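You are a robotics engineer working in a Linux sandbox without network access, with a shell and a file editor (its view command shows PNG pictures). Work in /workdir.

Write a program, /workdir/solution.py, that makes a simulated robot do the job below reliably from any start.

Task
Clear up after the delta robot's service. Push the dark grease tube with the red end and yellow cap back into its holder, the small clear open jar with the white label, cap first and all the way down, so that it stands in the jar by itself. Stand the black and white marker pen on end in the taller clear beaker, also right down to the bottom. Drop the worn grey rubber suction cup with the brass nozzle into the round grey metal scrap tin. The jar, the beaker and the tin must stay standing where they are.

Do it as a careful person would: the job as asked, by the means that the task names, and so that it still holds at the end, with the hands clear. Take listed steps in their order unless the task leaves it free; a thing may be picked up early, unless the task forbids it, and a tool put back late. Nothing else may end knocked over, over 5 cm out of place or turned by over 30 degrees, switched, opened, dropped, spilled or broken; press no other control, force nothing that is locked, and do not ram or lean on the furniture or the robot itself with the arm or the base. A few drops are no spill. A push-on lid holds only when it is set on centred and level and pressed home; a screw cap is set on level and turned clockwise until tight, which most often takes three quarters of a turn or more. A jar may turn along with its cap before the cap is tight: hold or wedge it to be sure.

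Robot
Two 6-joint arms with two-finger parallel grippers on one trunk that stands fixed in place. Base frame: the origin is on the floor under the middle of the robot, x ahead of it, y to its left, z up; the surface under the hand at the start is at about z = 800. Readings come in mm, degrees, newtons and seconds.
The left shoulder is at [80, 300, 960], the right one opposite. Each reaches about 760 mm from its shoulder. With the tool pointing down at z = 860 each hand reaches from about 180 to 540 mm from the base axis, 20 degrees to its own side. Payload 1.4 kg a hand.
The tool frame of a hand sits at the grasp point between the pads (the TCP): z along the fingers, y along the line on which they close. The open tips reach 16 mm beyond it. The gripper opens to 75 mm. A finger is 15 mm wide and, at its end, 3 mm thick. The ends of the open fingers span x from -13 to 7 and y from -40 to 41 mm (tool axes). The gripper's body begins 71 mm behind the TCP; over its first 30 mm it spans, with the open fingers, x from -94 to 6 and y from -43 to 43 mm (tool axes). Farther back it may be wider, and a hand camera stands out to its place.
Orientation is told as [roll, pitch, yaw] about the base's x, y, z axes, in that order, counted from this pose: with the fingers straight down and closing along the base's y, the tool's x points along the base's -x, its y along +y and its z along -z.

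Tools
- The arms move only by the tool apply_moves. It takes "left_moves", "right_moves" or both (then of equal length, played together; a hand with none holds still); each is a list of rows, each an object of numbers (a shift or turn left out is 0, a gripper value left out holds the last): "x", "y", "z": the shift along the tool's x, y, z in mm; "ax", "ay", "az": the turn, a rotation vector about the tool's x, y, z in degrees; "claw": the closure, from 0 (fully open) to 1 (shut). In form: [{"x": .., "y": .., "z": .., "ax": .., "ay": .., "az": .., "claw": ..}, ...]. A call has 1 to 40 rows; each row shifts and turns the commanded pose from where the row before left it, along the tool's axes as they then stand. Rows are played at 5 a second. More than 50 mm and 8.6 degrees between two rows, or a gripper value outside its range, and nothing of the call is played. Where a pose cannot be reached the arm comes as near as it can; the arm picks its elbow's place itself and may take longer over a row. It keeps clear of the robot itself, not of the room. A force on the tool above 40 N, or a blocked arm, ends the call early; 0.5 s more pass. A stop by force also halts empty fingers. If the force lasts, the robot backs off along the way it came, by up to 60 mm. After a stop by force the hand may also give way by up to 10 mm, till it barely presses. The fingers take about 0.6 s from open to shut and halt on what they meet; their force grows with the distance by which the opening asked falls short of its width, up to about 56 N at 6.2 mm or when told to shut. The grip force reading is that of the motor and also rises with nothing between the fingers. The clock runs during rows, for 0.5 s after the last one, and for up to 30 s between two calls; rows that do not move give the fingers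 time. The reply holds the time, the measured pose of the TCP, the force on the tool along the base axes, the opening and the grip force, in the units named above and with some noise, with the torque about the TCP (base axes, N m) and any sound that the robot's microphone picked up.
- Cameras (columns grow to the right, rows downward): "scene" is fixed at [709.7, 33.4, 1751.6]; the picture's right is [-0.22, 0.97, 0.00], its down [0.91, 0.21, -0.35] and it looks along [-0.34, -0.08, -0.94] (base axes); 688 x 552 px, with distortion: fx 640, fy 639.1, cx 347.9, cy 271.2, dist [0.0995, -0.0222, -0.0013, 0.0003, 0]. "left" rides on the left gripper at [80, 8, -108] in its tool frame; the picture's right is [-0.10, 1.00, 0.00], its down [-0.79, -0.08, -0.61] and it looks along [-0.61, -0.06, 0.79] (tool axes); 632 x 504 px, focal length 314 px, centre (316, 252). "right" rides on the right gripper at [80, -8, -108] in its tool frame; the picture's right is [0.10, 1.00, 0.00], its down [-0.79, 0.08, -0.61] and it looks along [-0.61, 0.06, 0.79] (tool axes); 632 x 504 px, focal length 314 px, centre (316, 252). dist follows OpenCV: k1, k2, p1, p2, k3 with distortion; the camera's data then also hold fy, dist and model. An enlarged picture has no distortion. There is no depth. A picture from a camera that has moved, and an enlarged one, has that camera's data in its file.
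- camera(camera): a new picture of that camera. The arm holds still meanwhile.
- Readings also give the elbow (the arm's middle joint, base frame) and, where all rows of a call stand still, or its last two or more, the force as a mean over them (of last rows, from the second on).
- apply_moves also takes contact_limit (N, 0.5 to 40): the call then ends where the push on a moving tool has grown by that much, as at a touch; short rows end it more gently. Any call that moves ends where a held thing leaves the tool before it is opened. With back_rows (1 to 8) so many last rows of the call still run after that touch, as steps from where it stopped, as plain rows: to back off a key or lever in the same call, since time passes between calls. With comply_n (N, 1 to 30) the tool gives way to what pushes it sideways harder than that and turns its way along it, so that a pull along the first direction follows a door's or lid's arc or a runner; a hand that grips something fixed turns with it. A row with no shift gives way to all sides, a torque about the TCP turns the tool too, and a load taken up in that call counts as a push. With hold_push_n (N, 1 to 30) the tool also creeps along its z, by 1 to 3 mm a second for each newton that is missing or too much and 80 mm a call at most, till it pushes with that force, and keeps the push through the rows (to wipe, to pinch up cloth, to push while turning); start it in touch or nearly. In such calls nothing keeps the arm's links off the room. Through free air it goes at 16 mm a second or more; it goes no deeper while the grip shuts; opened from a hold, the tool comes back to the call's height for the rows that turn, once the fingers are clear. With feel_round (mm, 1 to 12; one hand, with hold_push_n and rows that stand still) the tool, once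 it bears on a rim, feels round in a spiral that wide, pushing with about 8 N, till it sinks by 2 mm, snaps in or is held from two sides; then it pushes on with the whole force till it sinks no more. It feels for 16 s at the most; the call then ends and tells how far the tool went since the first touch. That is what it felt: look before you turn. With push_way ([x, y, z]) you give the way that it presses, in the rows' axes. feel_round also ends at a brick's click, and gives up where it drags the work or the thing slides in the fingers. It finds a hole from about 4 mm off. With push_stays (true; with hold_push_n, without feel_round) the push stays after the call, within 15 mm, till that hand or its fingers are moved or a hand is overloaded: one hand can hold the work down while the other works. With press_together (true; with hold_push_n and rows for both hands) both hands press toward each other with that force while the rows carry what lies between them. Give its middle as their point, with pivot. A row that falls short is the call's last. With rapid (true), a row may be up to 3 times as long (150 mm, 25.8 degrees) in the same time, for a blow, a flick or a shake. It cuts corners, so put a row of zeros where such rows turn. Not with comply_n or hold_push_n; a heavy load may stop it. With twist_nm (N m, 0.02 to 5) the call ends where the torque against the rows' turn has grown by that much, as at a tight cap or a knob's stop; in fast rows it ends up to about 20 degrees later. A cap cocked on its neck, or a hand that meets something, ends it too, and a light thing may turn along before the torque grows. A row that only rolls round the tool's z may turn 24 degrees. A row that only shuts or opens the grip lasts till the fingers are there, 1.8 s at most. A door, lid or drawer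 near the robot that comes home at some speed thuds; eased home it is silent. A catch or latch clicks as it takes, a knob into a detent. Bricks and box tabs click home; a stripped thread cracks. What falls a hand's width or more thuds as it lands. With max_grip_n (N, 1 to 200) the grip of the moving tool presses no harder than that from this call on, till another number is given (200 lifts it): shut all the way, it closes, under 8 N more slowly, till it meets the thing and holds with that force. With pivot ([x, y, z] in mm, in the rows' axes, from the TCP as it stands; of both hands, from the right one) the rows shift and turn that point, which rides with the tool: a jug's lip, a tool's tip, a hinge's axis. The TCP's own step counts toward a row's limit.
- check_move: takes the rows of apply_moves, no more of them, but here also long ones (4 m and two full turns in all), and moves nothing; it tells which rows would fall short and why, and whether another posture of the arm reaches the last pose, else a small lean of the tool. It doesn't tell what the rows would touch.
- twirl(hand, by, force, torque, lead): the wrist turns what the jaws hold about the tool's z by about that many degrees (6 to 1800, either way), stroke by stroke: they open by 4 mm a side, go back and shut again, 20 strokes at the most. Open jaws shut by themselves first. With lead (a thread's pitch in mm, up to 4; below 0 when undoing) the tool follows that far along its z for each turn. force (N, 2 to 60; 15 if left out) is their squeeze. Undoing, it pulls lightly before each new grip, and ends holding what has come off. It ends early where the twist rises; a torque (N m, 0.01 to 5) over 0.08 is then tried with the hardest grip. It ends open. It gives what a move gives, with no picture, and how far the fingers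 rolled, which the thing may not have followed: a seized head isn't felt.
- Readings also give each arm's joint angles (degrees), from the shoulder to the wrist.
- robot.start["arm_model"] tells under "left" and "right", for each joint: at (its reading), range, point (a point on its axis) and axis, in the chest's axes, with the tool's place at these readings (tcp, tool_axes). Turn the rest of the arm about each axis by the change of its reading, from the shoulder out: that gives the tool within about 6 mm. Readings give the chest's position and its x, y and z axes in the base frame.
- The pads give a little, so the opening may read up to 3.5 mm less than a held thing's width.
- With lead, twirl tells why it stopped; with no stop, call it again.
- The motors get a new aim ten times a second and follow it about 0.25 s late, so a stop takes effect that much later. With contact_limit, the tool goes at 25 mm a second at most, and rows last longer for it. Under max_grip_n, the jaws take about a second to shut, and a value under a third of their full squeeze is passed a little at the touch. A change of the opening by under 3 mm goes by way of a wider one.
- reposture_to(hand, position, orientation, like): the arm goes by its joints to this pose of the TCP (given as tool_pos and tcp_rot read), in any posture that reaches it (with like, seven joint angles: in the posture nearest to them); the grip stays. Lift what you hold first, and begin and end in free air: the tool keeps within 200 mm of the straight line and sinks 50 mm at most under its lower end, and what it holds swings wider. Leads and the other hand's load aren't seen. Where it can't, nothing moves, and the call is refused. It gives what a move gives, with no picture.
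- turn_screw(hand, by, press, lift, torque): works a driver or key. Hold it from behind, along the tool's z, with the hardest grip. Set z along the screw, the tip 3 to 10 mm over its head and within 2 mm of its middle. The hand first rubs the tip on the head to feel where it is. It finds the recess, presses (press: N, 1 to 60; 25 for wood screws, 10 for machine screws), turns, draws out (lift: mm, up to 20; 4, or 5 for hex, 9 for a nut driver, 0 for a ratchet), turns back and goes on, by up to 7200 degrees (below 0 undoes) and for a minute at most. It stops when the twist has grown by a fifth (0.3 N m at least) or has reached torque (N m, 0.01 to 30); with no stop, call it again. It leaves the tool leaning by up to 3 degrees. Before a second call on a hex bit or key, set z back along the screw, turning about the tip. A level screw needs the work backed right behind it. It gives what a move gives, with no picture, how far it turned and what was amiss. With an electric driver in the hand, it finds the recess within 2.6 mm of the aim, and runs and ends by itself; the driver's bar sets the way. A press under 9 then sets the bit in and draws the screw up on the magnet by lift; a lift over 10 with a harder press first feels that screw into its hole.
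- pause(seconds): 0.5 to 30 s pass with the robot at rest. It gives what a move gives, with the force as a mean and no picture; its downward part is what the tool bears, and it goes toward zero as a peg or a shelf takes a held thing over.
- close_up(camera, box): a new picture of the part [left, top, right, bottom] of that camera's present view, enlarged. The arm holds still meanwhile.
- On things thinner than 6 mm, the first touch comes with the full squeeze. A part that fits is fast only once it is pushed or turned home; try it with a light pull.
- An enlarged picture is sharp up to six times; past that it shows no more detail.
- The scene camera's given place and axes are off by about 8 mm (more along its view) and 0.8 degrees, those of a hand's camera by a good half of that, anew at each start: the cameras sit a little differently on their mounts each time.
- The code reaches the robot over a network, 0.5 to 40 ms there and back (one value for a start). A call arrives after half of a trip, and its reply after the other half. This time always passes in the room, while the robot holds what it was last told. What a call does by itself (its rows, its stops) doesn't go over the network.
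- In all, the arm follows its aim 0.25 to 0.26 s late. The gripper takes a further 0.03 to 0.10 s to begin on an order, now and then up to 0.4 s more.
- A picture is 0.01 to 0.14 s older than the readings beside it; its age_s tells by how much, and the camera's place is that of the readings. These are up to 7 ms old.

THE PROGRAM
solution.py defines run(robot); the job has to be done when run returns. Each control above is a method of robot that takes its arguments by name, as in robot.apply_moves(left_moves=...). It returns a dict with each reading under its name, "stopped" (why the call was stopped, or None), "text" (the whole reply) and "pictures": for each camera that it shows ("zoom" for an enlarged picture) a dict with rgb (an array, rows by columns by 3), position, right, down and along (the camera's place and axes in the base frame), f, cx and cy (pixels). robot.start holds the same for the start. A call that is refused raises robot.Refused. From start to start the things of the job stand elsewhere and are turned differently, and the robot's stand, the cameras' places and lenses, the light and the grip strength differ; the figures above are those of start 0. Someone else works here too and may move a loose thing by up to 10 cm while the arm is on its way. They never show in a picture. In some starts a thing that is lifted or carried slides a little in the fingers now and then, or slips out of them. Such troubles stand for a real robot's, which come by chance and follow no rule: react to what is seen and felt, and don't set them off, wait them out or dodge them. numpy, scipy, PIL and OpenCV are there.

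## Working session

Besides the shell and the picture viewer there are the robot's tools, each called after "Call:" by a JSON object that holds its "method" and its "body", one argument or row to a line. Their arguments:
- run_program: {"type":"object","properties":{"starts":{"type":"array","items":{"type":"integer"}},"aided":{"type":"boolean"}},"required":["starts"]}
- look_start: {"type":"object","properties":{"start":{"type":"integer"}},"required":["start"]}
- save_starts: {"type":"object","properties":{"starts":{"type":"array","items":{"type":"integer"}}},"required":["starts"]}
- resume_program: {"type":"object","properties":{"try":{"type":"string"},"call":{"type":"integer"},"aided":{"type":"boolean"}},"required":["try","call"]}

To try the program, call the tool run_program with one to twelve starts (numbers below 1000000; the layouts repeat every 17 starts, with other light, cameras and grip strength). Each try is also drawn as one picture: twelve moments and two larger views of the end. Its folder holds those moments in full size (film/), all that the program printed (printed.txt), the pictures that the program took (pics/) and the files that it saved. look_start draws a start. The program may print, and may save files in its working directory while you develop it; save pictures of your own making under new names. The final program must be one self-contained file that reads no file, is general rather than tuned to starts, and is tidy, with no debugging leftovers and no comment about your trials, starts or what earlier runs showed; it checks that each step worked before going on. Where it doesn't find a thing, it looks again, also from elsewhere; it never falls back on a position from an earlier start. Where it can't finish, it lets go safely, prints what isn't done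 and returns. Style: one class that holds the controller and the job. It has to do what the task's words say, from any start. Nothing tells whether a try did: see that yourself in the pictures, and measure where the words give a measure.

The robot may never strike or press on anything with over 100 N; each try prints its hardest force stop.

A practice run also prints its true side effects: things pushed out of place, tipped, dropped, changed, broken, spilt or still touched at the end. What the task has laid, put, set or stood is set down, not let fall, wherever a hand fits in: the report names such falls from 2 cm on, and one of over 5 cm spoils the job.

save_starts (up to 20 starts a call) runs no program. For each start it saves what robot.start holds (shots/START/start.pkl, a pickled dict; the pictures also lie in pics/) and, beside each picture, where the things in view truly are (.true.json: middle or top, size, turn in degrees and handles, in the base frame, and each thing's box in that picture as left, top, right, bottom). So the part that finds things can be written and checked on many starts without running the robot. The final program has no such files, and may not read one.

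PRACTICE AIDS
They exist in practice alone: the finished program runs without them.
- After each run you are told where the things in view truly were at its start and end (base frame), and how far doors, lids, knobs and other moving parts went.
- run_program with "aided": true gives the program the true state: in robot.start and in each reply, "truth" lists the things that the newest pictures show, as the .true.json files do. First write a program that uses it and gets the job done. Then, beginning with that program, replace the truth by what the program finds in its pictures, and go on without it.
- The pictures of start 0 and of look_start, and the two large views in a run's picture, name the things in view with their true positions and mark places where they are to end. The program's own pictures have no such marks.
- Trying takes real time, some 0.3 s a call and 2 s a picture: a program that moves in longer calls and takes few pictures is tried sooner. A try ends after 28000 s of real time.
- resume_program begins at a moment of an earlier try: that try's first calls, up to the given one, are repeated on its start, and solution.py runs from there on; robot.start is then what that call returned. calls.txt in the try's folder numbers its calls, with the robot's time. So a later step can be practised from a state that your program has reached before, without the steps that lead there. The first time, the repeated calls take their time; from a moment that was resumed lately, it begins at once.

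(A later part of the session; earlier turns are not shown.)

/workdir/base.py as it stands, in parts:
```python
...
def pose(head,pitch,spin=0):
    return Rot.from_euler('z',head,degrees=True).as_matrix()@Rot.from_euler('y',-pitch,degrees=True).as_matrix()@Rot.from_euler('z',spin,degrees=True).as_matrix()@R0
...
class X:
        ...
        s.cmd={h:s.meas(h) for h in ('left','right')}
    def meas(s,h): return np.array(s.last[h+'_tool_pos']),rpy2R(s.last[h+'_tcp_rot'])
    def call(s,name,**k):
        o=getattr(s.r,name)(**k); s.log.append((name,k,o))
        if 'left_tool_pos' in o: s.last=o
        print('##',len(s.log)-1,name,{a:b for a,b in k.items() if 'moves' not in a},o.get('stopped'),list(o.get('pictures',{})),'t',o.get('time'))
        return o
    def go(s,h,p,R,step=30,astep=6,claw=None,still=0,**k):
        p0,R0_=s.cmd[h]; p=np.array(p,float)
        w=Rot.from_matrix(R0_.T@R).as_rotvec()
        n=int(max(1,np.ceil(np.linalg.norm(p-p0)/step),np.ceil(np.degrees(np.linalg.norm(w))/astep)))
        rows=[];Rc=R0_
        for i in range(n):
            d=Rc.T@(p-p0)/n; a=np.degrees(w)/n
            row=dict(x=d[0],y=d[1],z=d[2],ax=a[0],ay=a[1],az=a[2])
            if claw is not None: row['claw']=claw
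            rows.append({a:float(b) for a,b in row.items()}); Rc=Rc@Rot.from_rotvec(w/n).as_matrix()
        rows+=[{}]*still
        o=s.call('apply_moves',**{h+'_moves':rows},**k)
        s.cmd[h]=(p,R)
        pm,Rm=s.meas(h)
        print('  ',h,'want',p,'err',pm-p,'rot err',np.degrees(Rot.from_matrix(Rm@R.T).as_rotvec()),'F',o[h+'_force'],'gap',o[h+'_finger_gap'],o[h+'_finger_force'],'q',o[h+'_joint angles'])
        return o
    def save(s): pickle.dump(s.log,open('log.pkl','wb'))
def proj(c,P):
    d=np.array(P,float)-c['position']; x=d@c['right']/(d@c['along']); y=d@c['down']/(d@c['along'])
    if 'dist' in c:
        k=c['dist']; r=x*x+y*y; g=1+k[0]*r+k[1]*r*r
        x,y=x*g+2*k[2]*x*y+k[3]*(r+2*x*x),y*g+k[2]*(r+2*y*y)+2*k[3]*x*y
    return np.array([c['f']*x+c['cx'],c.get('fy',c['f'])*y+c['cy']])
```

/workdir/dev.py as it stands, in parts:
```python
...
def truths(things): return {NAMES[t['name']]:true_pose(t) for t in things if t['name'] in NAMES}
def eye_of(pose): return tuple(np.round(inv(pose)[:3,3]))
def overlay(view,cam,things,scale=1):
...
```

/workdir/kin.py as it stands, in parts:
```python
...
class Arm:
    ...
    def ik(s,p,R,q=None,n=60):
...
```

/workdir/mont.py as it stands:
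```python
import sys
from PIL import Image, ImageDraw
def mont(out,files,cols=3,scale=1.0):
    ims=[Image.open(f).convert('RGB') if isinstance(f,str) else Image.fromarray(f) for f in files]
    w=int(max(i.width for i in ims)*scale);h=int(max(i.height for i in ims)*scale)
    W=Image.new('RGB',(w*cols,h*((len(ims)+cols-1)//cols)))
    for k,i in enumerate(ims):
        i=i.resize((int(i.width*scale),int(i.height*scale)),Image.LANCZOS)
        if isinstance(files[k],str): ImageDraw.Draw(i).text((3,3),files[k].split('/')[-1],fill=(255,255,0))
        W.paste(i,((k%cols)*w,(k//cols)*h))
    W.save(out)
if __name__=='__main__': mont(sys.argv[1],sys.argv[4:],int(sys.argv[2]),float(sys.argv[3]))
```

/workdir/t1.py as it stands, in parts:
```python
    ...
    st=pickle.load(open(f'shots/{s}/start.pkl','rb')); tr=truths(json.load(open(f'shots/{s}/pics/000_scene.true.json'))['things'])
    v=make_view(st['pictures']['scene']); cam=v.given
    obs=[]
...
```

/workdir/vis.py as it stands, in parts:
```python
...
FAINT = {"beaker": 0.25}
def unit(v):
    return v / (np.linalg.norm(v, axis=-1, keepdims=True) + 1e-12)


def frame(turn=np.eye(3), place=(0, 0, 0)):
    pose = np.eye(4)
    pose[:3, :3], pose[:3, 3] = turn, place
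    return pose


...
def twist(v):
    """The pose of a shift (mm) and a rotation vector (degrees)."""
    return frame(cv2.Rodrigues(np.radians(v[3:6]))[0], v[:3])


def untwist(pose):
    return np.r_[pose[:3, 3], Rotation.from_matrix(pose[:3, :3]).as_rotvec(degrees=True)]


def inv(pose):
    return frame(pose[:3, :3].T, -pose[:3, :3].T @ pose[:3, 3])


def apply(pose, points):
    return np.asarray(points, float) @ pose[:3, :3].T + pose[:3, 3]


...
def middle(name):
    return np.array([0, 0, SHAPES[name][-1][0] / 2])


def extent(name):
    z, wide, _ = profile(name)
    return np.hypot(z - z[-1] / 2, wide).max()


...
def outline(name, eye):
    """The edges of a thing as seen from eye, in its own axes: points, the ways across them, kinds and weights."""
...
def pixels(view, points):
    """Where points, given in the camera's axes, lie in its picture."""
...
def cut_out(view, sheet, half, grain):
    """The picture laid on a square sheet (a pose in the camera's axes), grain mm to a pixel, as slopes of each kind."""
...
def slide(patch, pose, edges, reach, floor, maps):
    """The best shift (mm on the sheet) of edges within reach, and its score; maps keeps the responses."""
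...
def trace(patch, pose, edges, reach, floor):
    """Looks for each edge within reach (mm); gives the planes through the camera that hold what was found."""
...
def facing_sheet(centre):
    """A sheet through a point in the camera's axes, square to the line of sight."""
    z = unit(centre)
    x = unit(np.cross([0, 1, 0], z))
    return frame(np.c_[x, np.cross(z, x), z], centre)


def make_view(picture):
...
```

View /workdir/tmp/a.png

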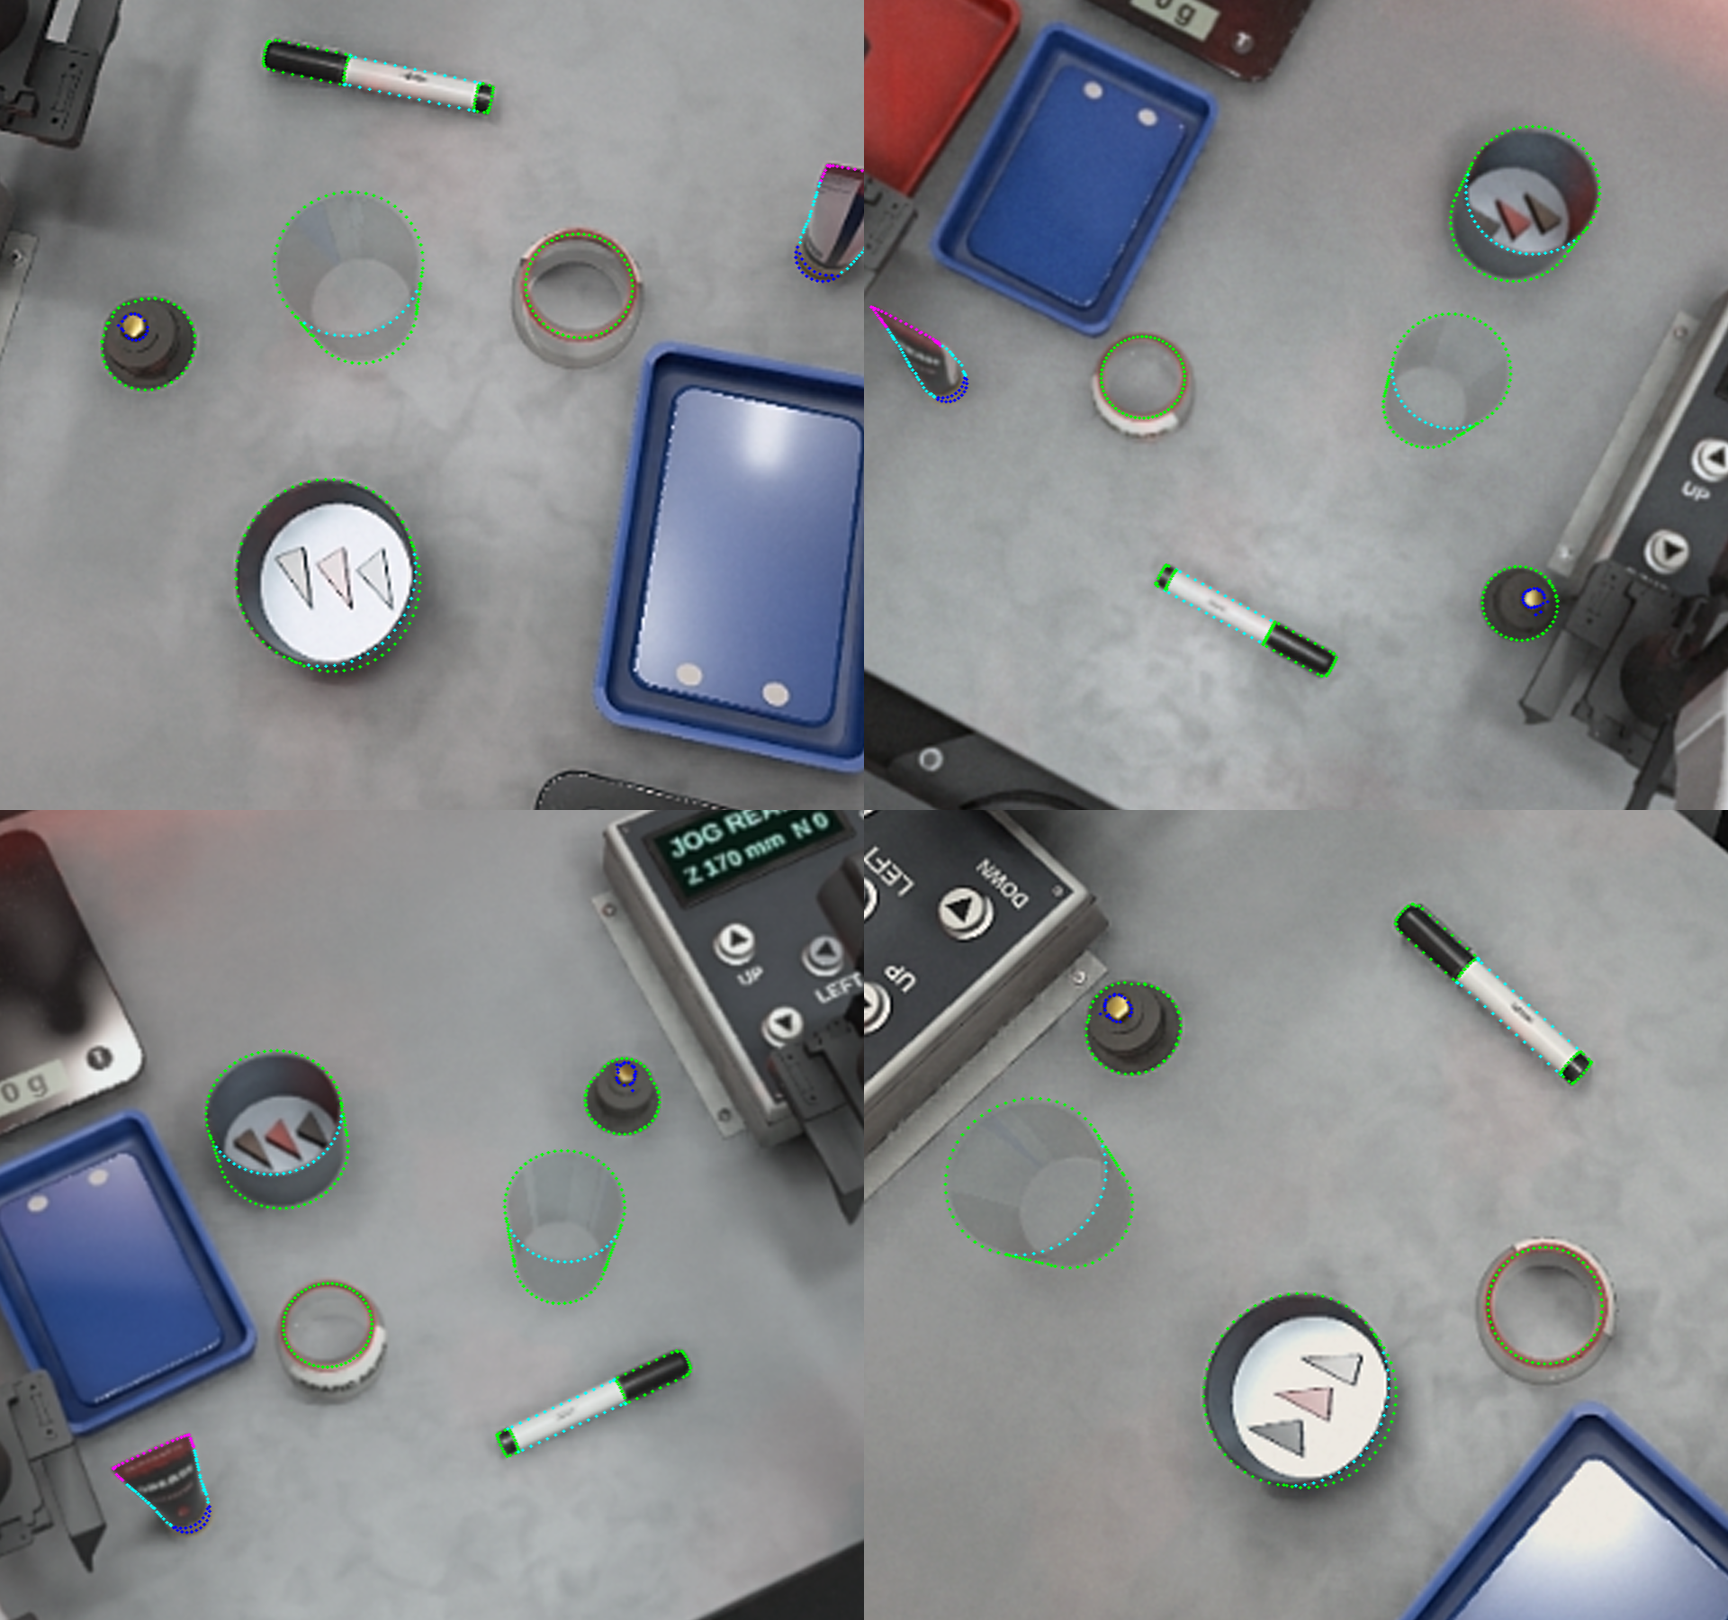

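```bash
cd /workdir; cat >> vis.py <<'E'


CAMERA = np.array([80.0, 0.0, -108.0])


def hand_parts(gap):
    """Convex parts of a hand in its tool frame: fingers, body, motor."""
    parts = []
    for side in (1, -1):
        cuts = [(16, -3, 3), (-4, -22, 5.5), (-36, -54, 15), (-58, -94, 23), (-71, -94, 25)]
        rings = [[(x, side * (gap / 2 + y), z) for x in (7, back) for y in (0, thick)] for z, back, thick in cuts]
        parts += [np.array(a + b) for a, b in zip(rings, rings[1:])]
    span = max(43, gap / 2 + 25)
    parts.append(np.array([(x, y, z) for x in (7, -94) for y in (-span, span) for z in (-66, -75)], float))
    parts.append(np.array([(x, y, z) for x in (7, -94) for y in (-45, 45) for z in (-75, -110)], float))
    return parts


def cover(view, parts, margin):
    """Marks what these convex parts, given in the camera's axes, hide."""
    hidden = np.zeros_like(view.free)
    for part in parts:
        if part[:, 2].min() > 5:
            hull = cv2.convexHull(np.clip(pixels(view, part), -3000, 3000).astype(np.int32))
            cv2.fillConvexPoly(hidden, hull, 1)
    view.free[cv2.dilate(hidden, np.ones((2 * margin + 1,) * 2)) > 0] = 0
E
cat >> dev.py <<'E'
R0=np.diag([-1.,1,-1])
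def tool(o,h): return frame(Rotation.from_euler('xyz',o[h+'_tcp_rot'],degrees=True).as_matrix()@R0,o[h+'_tool_pos'])
MOUNT={}
for h,s in (('left',1),('right',-1)):
    al=unit(np.array([-80,-8*s,104.])); r=unit(np.array([-0.1*s,1,0])); r=unit(r-al*(r@al))
    MOUNT[h]=frame(np.c_[r,np.cross(al,r),al],[80,8*s,-108])
def pictures(log):
    last=None;tr={}
    for i,(name,k,o) in enumerate(log):
        if 'left_tool_pos' in o: last=o
        tr={**tr,**truths(o.get('truth',[]))}
        for c,p in o.get('pictures',{}).items():
            cam=k['camera'] if c=='zoom' else c
            v=make_view(p); v.i=i; v.cam=cam; v.zoom=c=='zoom'; v.o=last; v.tr=tr
            if cam!='scene': cover(v,[apply(inv(MOUNT[cam]),q) for q in hand_parts(last[cam+'_finger_gap'])],int(8*v.f/314))
            yield v
def solve_cam(v,cam,things,sig=(8,4),search=True,verbose=False):
    "true camera pose from things whose poses are known"
    x=np.zeros(6); obs={}
    S=np.r_[[sig[0]]*3,[sig[1]]*3]
    def res(x):
        C=inv(cam@twist(x))
        return np.concatenate([(apply(C@things[n],o.points)*o.planes).sum(1)*o.fit*np.sqrt(o.weights*60)/o.sd for n,o in obs.items()]+[x/S])
    for it,reach in enumerate([3,3,2,1.5,1.2]):
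        cand={}
        for n,P in things.items():
            T=inv(cam@twist(x))@P; c=apply(T,middle(n))
            if c[2]<30: continue
            u=pixels(v,c)
            if u.min()<-60 or u[0]>v.rgb.shape[1]+60 or u[1]>v.rgb.shape[0]+60: continue
            if n=='beaker' and v.cam!='scene': continue
            mm=np.linalg.norm(c)/v.f
            e=outline(n,eye_of(T)); fl=0.12*FAINT.get(n,1)
            if it<2 and search:
                R=(max(30,0.13*np.linalg.norm(c)*sig[1]/4) if it==0 else 8)
                p=cut_out(v,facing_sheet(c),extent(n)*1.3+R+5,1.5)
                d,sc=slide(p,T,e,R,fl,{}); T=frame(place=p.sheet[:3,:3]@d)@T
                if verbose: print(n,d,sc)
                if sc<0.55: continue
            else: p=cut_out(v,facing_sheet(c),extent(n)*1.3+5,0.5)
            o=trace(p,T,e,reach,fl); o.sd=max(0.5,mm*0.6); o.score=(o.fit*o.weights).sum()
            if o.score>0.25: cand[n]=o
        obs=cand
        if not obs: return None
        r=least_squares(res,x,loss='cauchy',f_scale=2 if it<2 else 1); x=r.x
    return Record(cam=cam@twist(x),obs=obs,sd=np.sqrt(np.diag(np.linalg.inv(r.jac.T@r.jac))),rms=np.median(np.abs(r.fun)))
E
cat > t2.py <<'E'
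from dev import *
from mont import mont
out=[];zs=[]
for run in ['002','004']:
    log=pickle.load(open(f'runs/{run}_start0/log.pkl','rb'))
    known={}
    for v in pictures(log):
        if v.zoom:
            if v.cam not in known: continue
            r=solve_cam(v,known[v.cam],v.tr,(1,.2),False)
            if r: zs.append(overlay(v,r.cam,v.tr))
            continue
        r=solve_cam(v,v.given,v.tr)
        if r is None: print(run,v.i,v.cam,'none'); continue
        known[v.cam]=r.cam
        if v.cam=='scene': continue
        Tt=r.cam@inv(MOUNT[v.cam]); Tm=tool(v.o,v.cam)
        print(run,v.i,v.cam,'dp',Tt[:3,3]-Tm[:3,3],'drot tool',untwist(inv(Tm)@Tt)[3:],'sd',r.sd,{n:round(float(o.score),2) for n,o in r.obs.items()},round(r.rms,2))
        out.append(overlay(v,r.cam,v.tr))
print(inv(tool(log[0][2],'left'))@make_view(log[0][2]['pictures']['left']).given,MOUNT['left'])
mont('tmp/a.png',out[2:11],3,1); mont('tmp/b.png',zs[:6],3,1); mont('tmp/c.png',zs[6:15],3,1)
E
python3 t2.py
```

```text
002 0 right dp [ 1.98  1.08 -6.9 ] drot tool [-2.91  0.39 -1.2 ] sd [ 6.71  7.39 10.68  2.46  2.59  1.03] {'pen': 0.52} 0.06
002 0 left dp [ -3.01  -1.15 -11.86] drot tool [ 3.05 -0.67  1.25] sd [5.85 9.67 6.5  1.05 1.79 2.95] {'tube': 0.41} 0.06
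002 9 left dp [-15.36   7.5    3.54] drot tool [-0.53  1.69 -0.81] sd [0.67 0.8  0.79 0.13 0.1  0.08] {'tube': 0.72, 'tin': 0.26, 'pen': 0.82} 0.24
002 11 left dp [-14.74   8.63   0.94] drot tool [-0.74  1.69 -0.48] sd [0.47 0.49 0.52 0.08 0.07 0.07] {'tube': 0.53, 'jar': 0.61, 'cup': 0.56, 'tin': 0.36, 'pen': 0.79} 0.18
002 13 left dp [-10.19  10.66   0.62] drot tool [-0.91  1.86 -0.12] sd [0.73 0.63 0.42 0.09 0.1  0.09] {'jar': 0.84, 'cup': 0.67, 'tin': 0.53, 'pen': 0.81} 0.3
002 15 left dp [-5.19 11.29 -1.32] drot tool [-0.13  3.17 -0.02] sd [0.52 0.5  0.35 0.1  0.12 0.08] {'jar': 0.82, 'tin': 0.48, 'pen': 0.87} 0.24
002 19 right dp [-7.4   0.92  0.52] drot tool [-0.36 -2.34  0.47] sd [0.84 0.93 0.49 0.13 0.12 0.07] {'jar': 0.82, 'cup': 0.68, 'tin': 0.32, 'pen': 0.86} 0.2
002 21 right dp [-7.93  0.47  0.48] drot tool [ 0.   -2.42  0.19] sd [0.61 0.95 0.32 0.18 0.12 0.06] {'jar': 0.57, 'cup': 0.65, 'pen': 0.82} 0.25
002 23 right dp [-8.17  3.6   3.29] drot tool [ 0.48 -1.83  0.35] sd [1.38 1.02 0.61 0.18 0.24 0.13] {'jar': 0.48, 'cup': 0.72, 'tin': 0.33} 0.09
002 25 right dp [-6.46  4.39  3.63] drot tool [ 0.9  -0.98  0.09] sd [1.17 1.2  0.75 0.29 0.24 0.34] {'cup': 0.76, 'tin': 0.31} 0.12
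002 28 right dp [-6.68  2.95  3.29] drot tool [ 0.92 -0.95  0.55] sd [1.88 2.55 0.77 0.46 0.32 0.2 ] {'jar': 0.88, 'tin': 0.48} 0.19
002 30 right none
004 0 right dp [ 1.98  1.08 -6.9 ] drot tool [-2.91  0.39 -1.2 ] sd [ 6.71  7.39 10.68  2.46  2.59  1.03] {'pen': 0.52} 0.06
004 0 left dp [ -3.01  -1.15 -11.86] drot tool [ 3.05 -0.67  1.25] sd [5.85 9.67 6.5  1.05 1.79 2.95] {'tube': 0.41} 0.06
004 3 left dp [-10.84   8.58 -13.91] drot tool [ 0.35 -0.24 -0.48] sd [1.9  4.9  3.02 1.   0.41 0.27] {'tube': 0.37, 'pen': 0.56} 0.07
004 7 left dp [-6.08  9.4  -7.25] drot tool [ 0.07  1.94 -0.47] sd [1.43 1.54 0.92 0.23 0.19 0.14] {'tin': 0.44, 'pen': 0.71} 0.2
004 9 left dp [ -7.1    8.41 -11.17] drot tool [ 0.14  0.94 -0.86] sd [1.71 2.12 1.07 0.3  0.22 0.21] {'tin': 0.58, 'pen': 0.62} 0.34
004 15 right dp [-6.92 -0.16  4.49] drot tool [-0.1  -0.82 -0.6 ] sd [7.16 3.99 1.25 0.95 1.84 0.66] {'cup': 0.63} 0.22
004 17 right dp [-6.82 -0.18  4.16] drot tool [-0.12 -0.95 -0.57] sd [7.15 3.95 1.22 0.95 1.84 0.64] {'cup': 0.63} 0.19
004 19 right dp [-6.82  0.26  4.41] drot tool [-0.03 -0.81 -0.15] sd [1.44 1.73 1.09 0.37 0.31 0.38] {'cup': 0.62, 'tin': 0.25} 0.06
004 23 right dp [-3.54  4.96 -0.12] drot tool [2.23 0.32 2.45] sd [4.79 6.83 1.82 2.09 1.49 0.5 ] {'pen': 0.58} 0.11
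004 26 right dp [-10.98  -8.32  -0.44] drot tool [ 1.   -1.11 -0.55] sd [6.61 5.86 1.13 0.97 1.1  0.37] {'tube': 0.65} 0.18
004 28 right dp [-14.5   -6.89  -1.19] drot tool [ 1.58 -1.29  0.19] sd [5.12 6.28 1.09 1.05 0.86 0.37] {'tube': 0.64} 0.15
004 39 right none
[[  -0.1    -0.79   -0.61   80.08]
 [   1.     -0.08   -0.06    7.23]
 [  -0.     -0.61    0.79 -107.91]
 [   0.      0.      0.      1.  ]] [[  -0.1    -0.79   -0.61   80.  ]
 [   1.     -0.08   -0.06    8.  ]
 [   0.     -0.61    0.79 -108.  ]
 [   0.      0.      0.      1.  ]]
```

View /workdir/tmp/c.png

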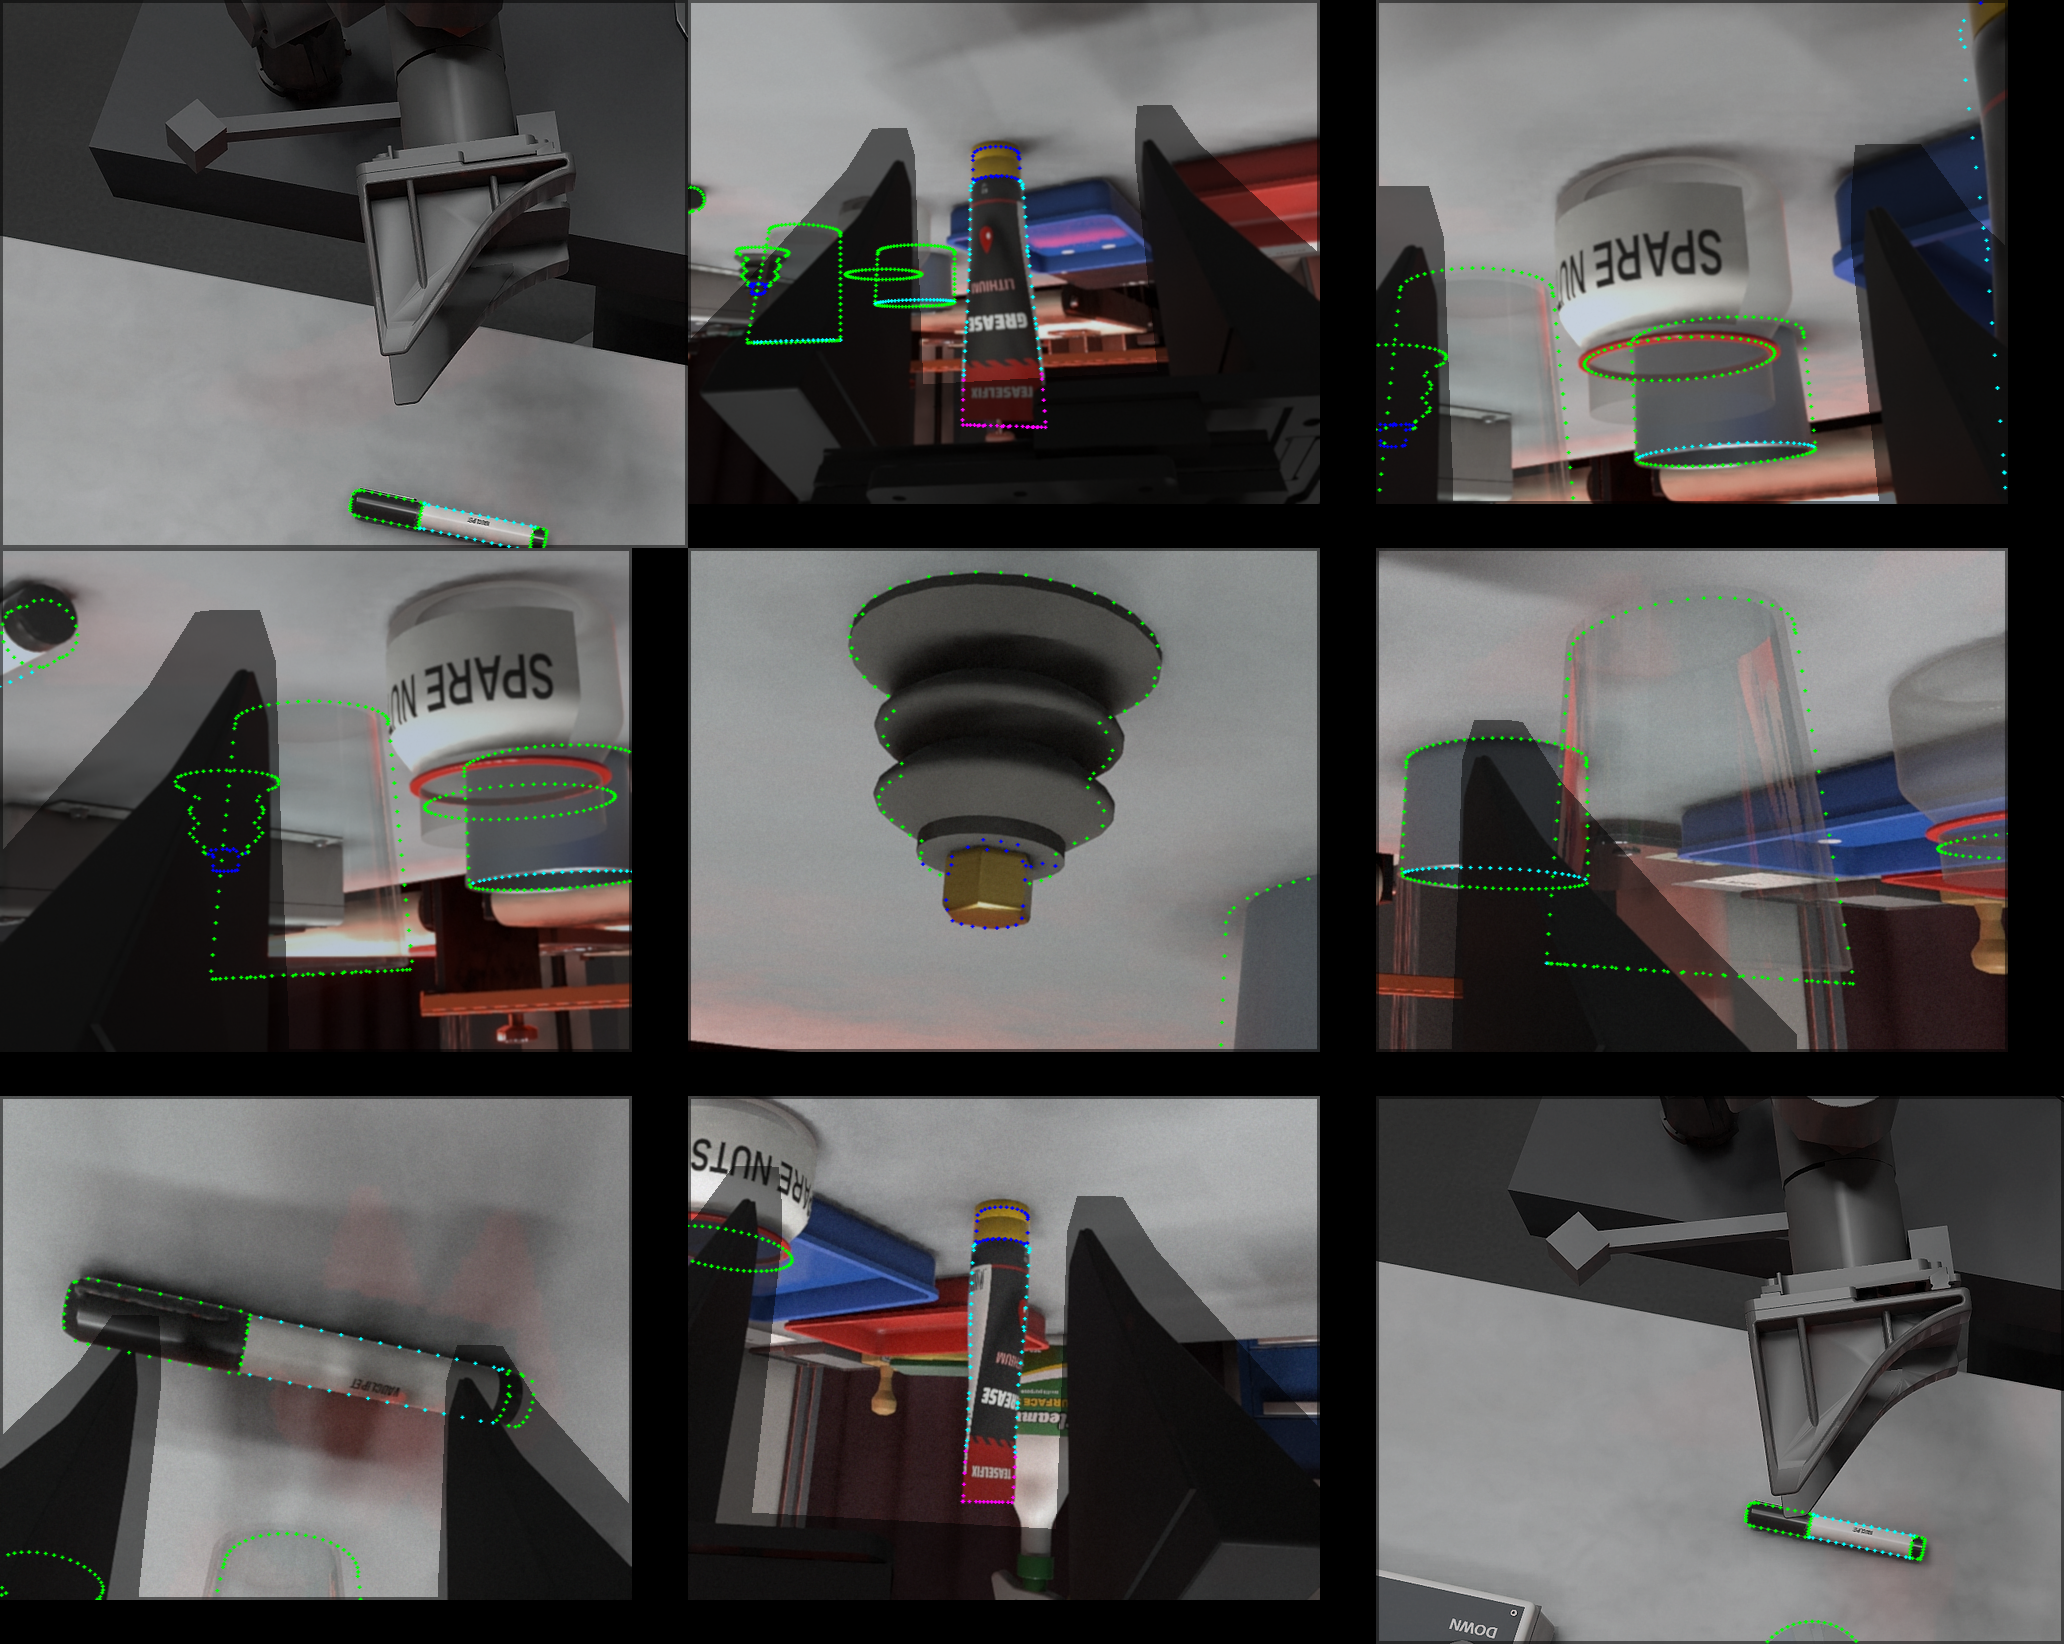

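```bash
cd /workdir; cat > e3.py <<'E'
def run(robot):
    x=X(robot)
    T={t['name']:np.array(t['centre']) for t in robot.start['truth']}
    rng=np.random.default_rng(int(robot.start['pictures']['scene']['f']*10))
    x.go('left',[250,300,900],pose(0,0),step=20); x.go('left',[230,300,1020],pose(0,25)); x.go('right',[230,-300,1020],pose(0,25))
    o=x.call('camera',camera='scene'); sc=o['pictures']['scene']
    for t in o['truth']: T[t['name']]=np.array(t['centre'])
    for n in ['grease tube','nut jar','marker pen','water beaker','worn suction cup','scrap tin']:
        u=np.clip(proj(sc,T[n]),[90,72],[688-90,552-72]); x.call('close_up',camera='scene',box=[int(u[0]-90),int(u[1]-72),int(u[0]+90),int(u[1]+72)])
    aim=(T['nut jar']+T['worn suction cup'])/2
    for h,s in (('left',1),('right',-1)):
        arm=Arm(robot.start['arm_model'][h]); n=0
        while n<20:
            p=np.array([rng.uniform(250,520),s*rng.uniform(-80,260),rng.uniform(985,1040)])
            head=np.degrees(np.arctan2(p[1]-300*s,p[0]-60))
            R=pose(head+rng.uniform(-35,35),rng.uniform(-5,55),rng.uniform(-60,60))
            cam=p+R@[80,0,-108]; d=R.T@(aim-cam); d/=np.linalg.norm(d)
            if cam[2]<1000 or d@[-0.35,0,0.937]<0.92: continue
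            q,e=arm.ik(p,R)
            if e>1 or (np.minimum(q-arm.rng[:,0],arm.rng[:,1]-q)<5).any(): continue
            x.go(h,p,R,still=2); x.call('camera',camera=h); n+=1
        x.go(h,[230,300*s,1020],pose(0,25))
    x.save()
E
(cat base.py; sed -n '/^class Arm/,/^def pose/p' kin.py | head -n -1; cat e3.py) > solution.py
```

```text
(no output)
```

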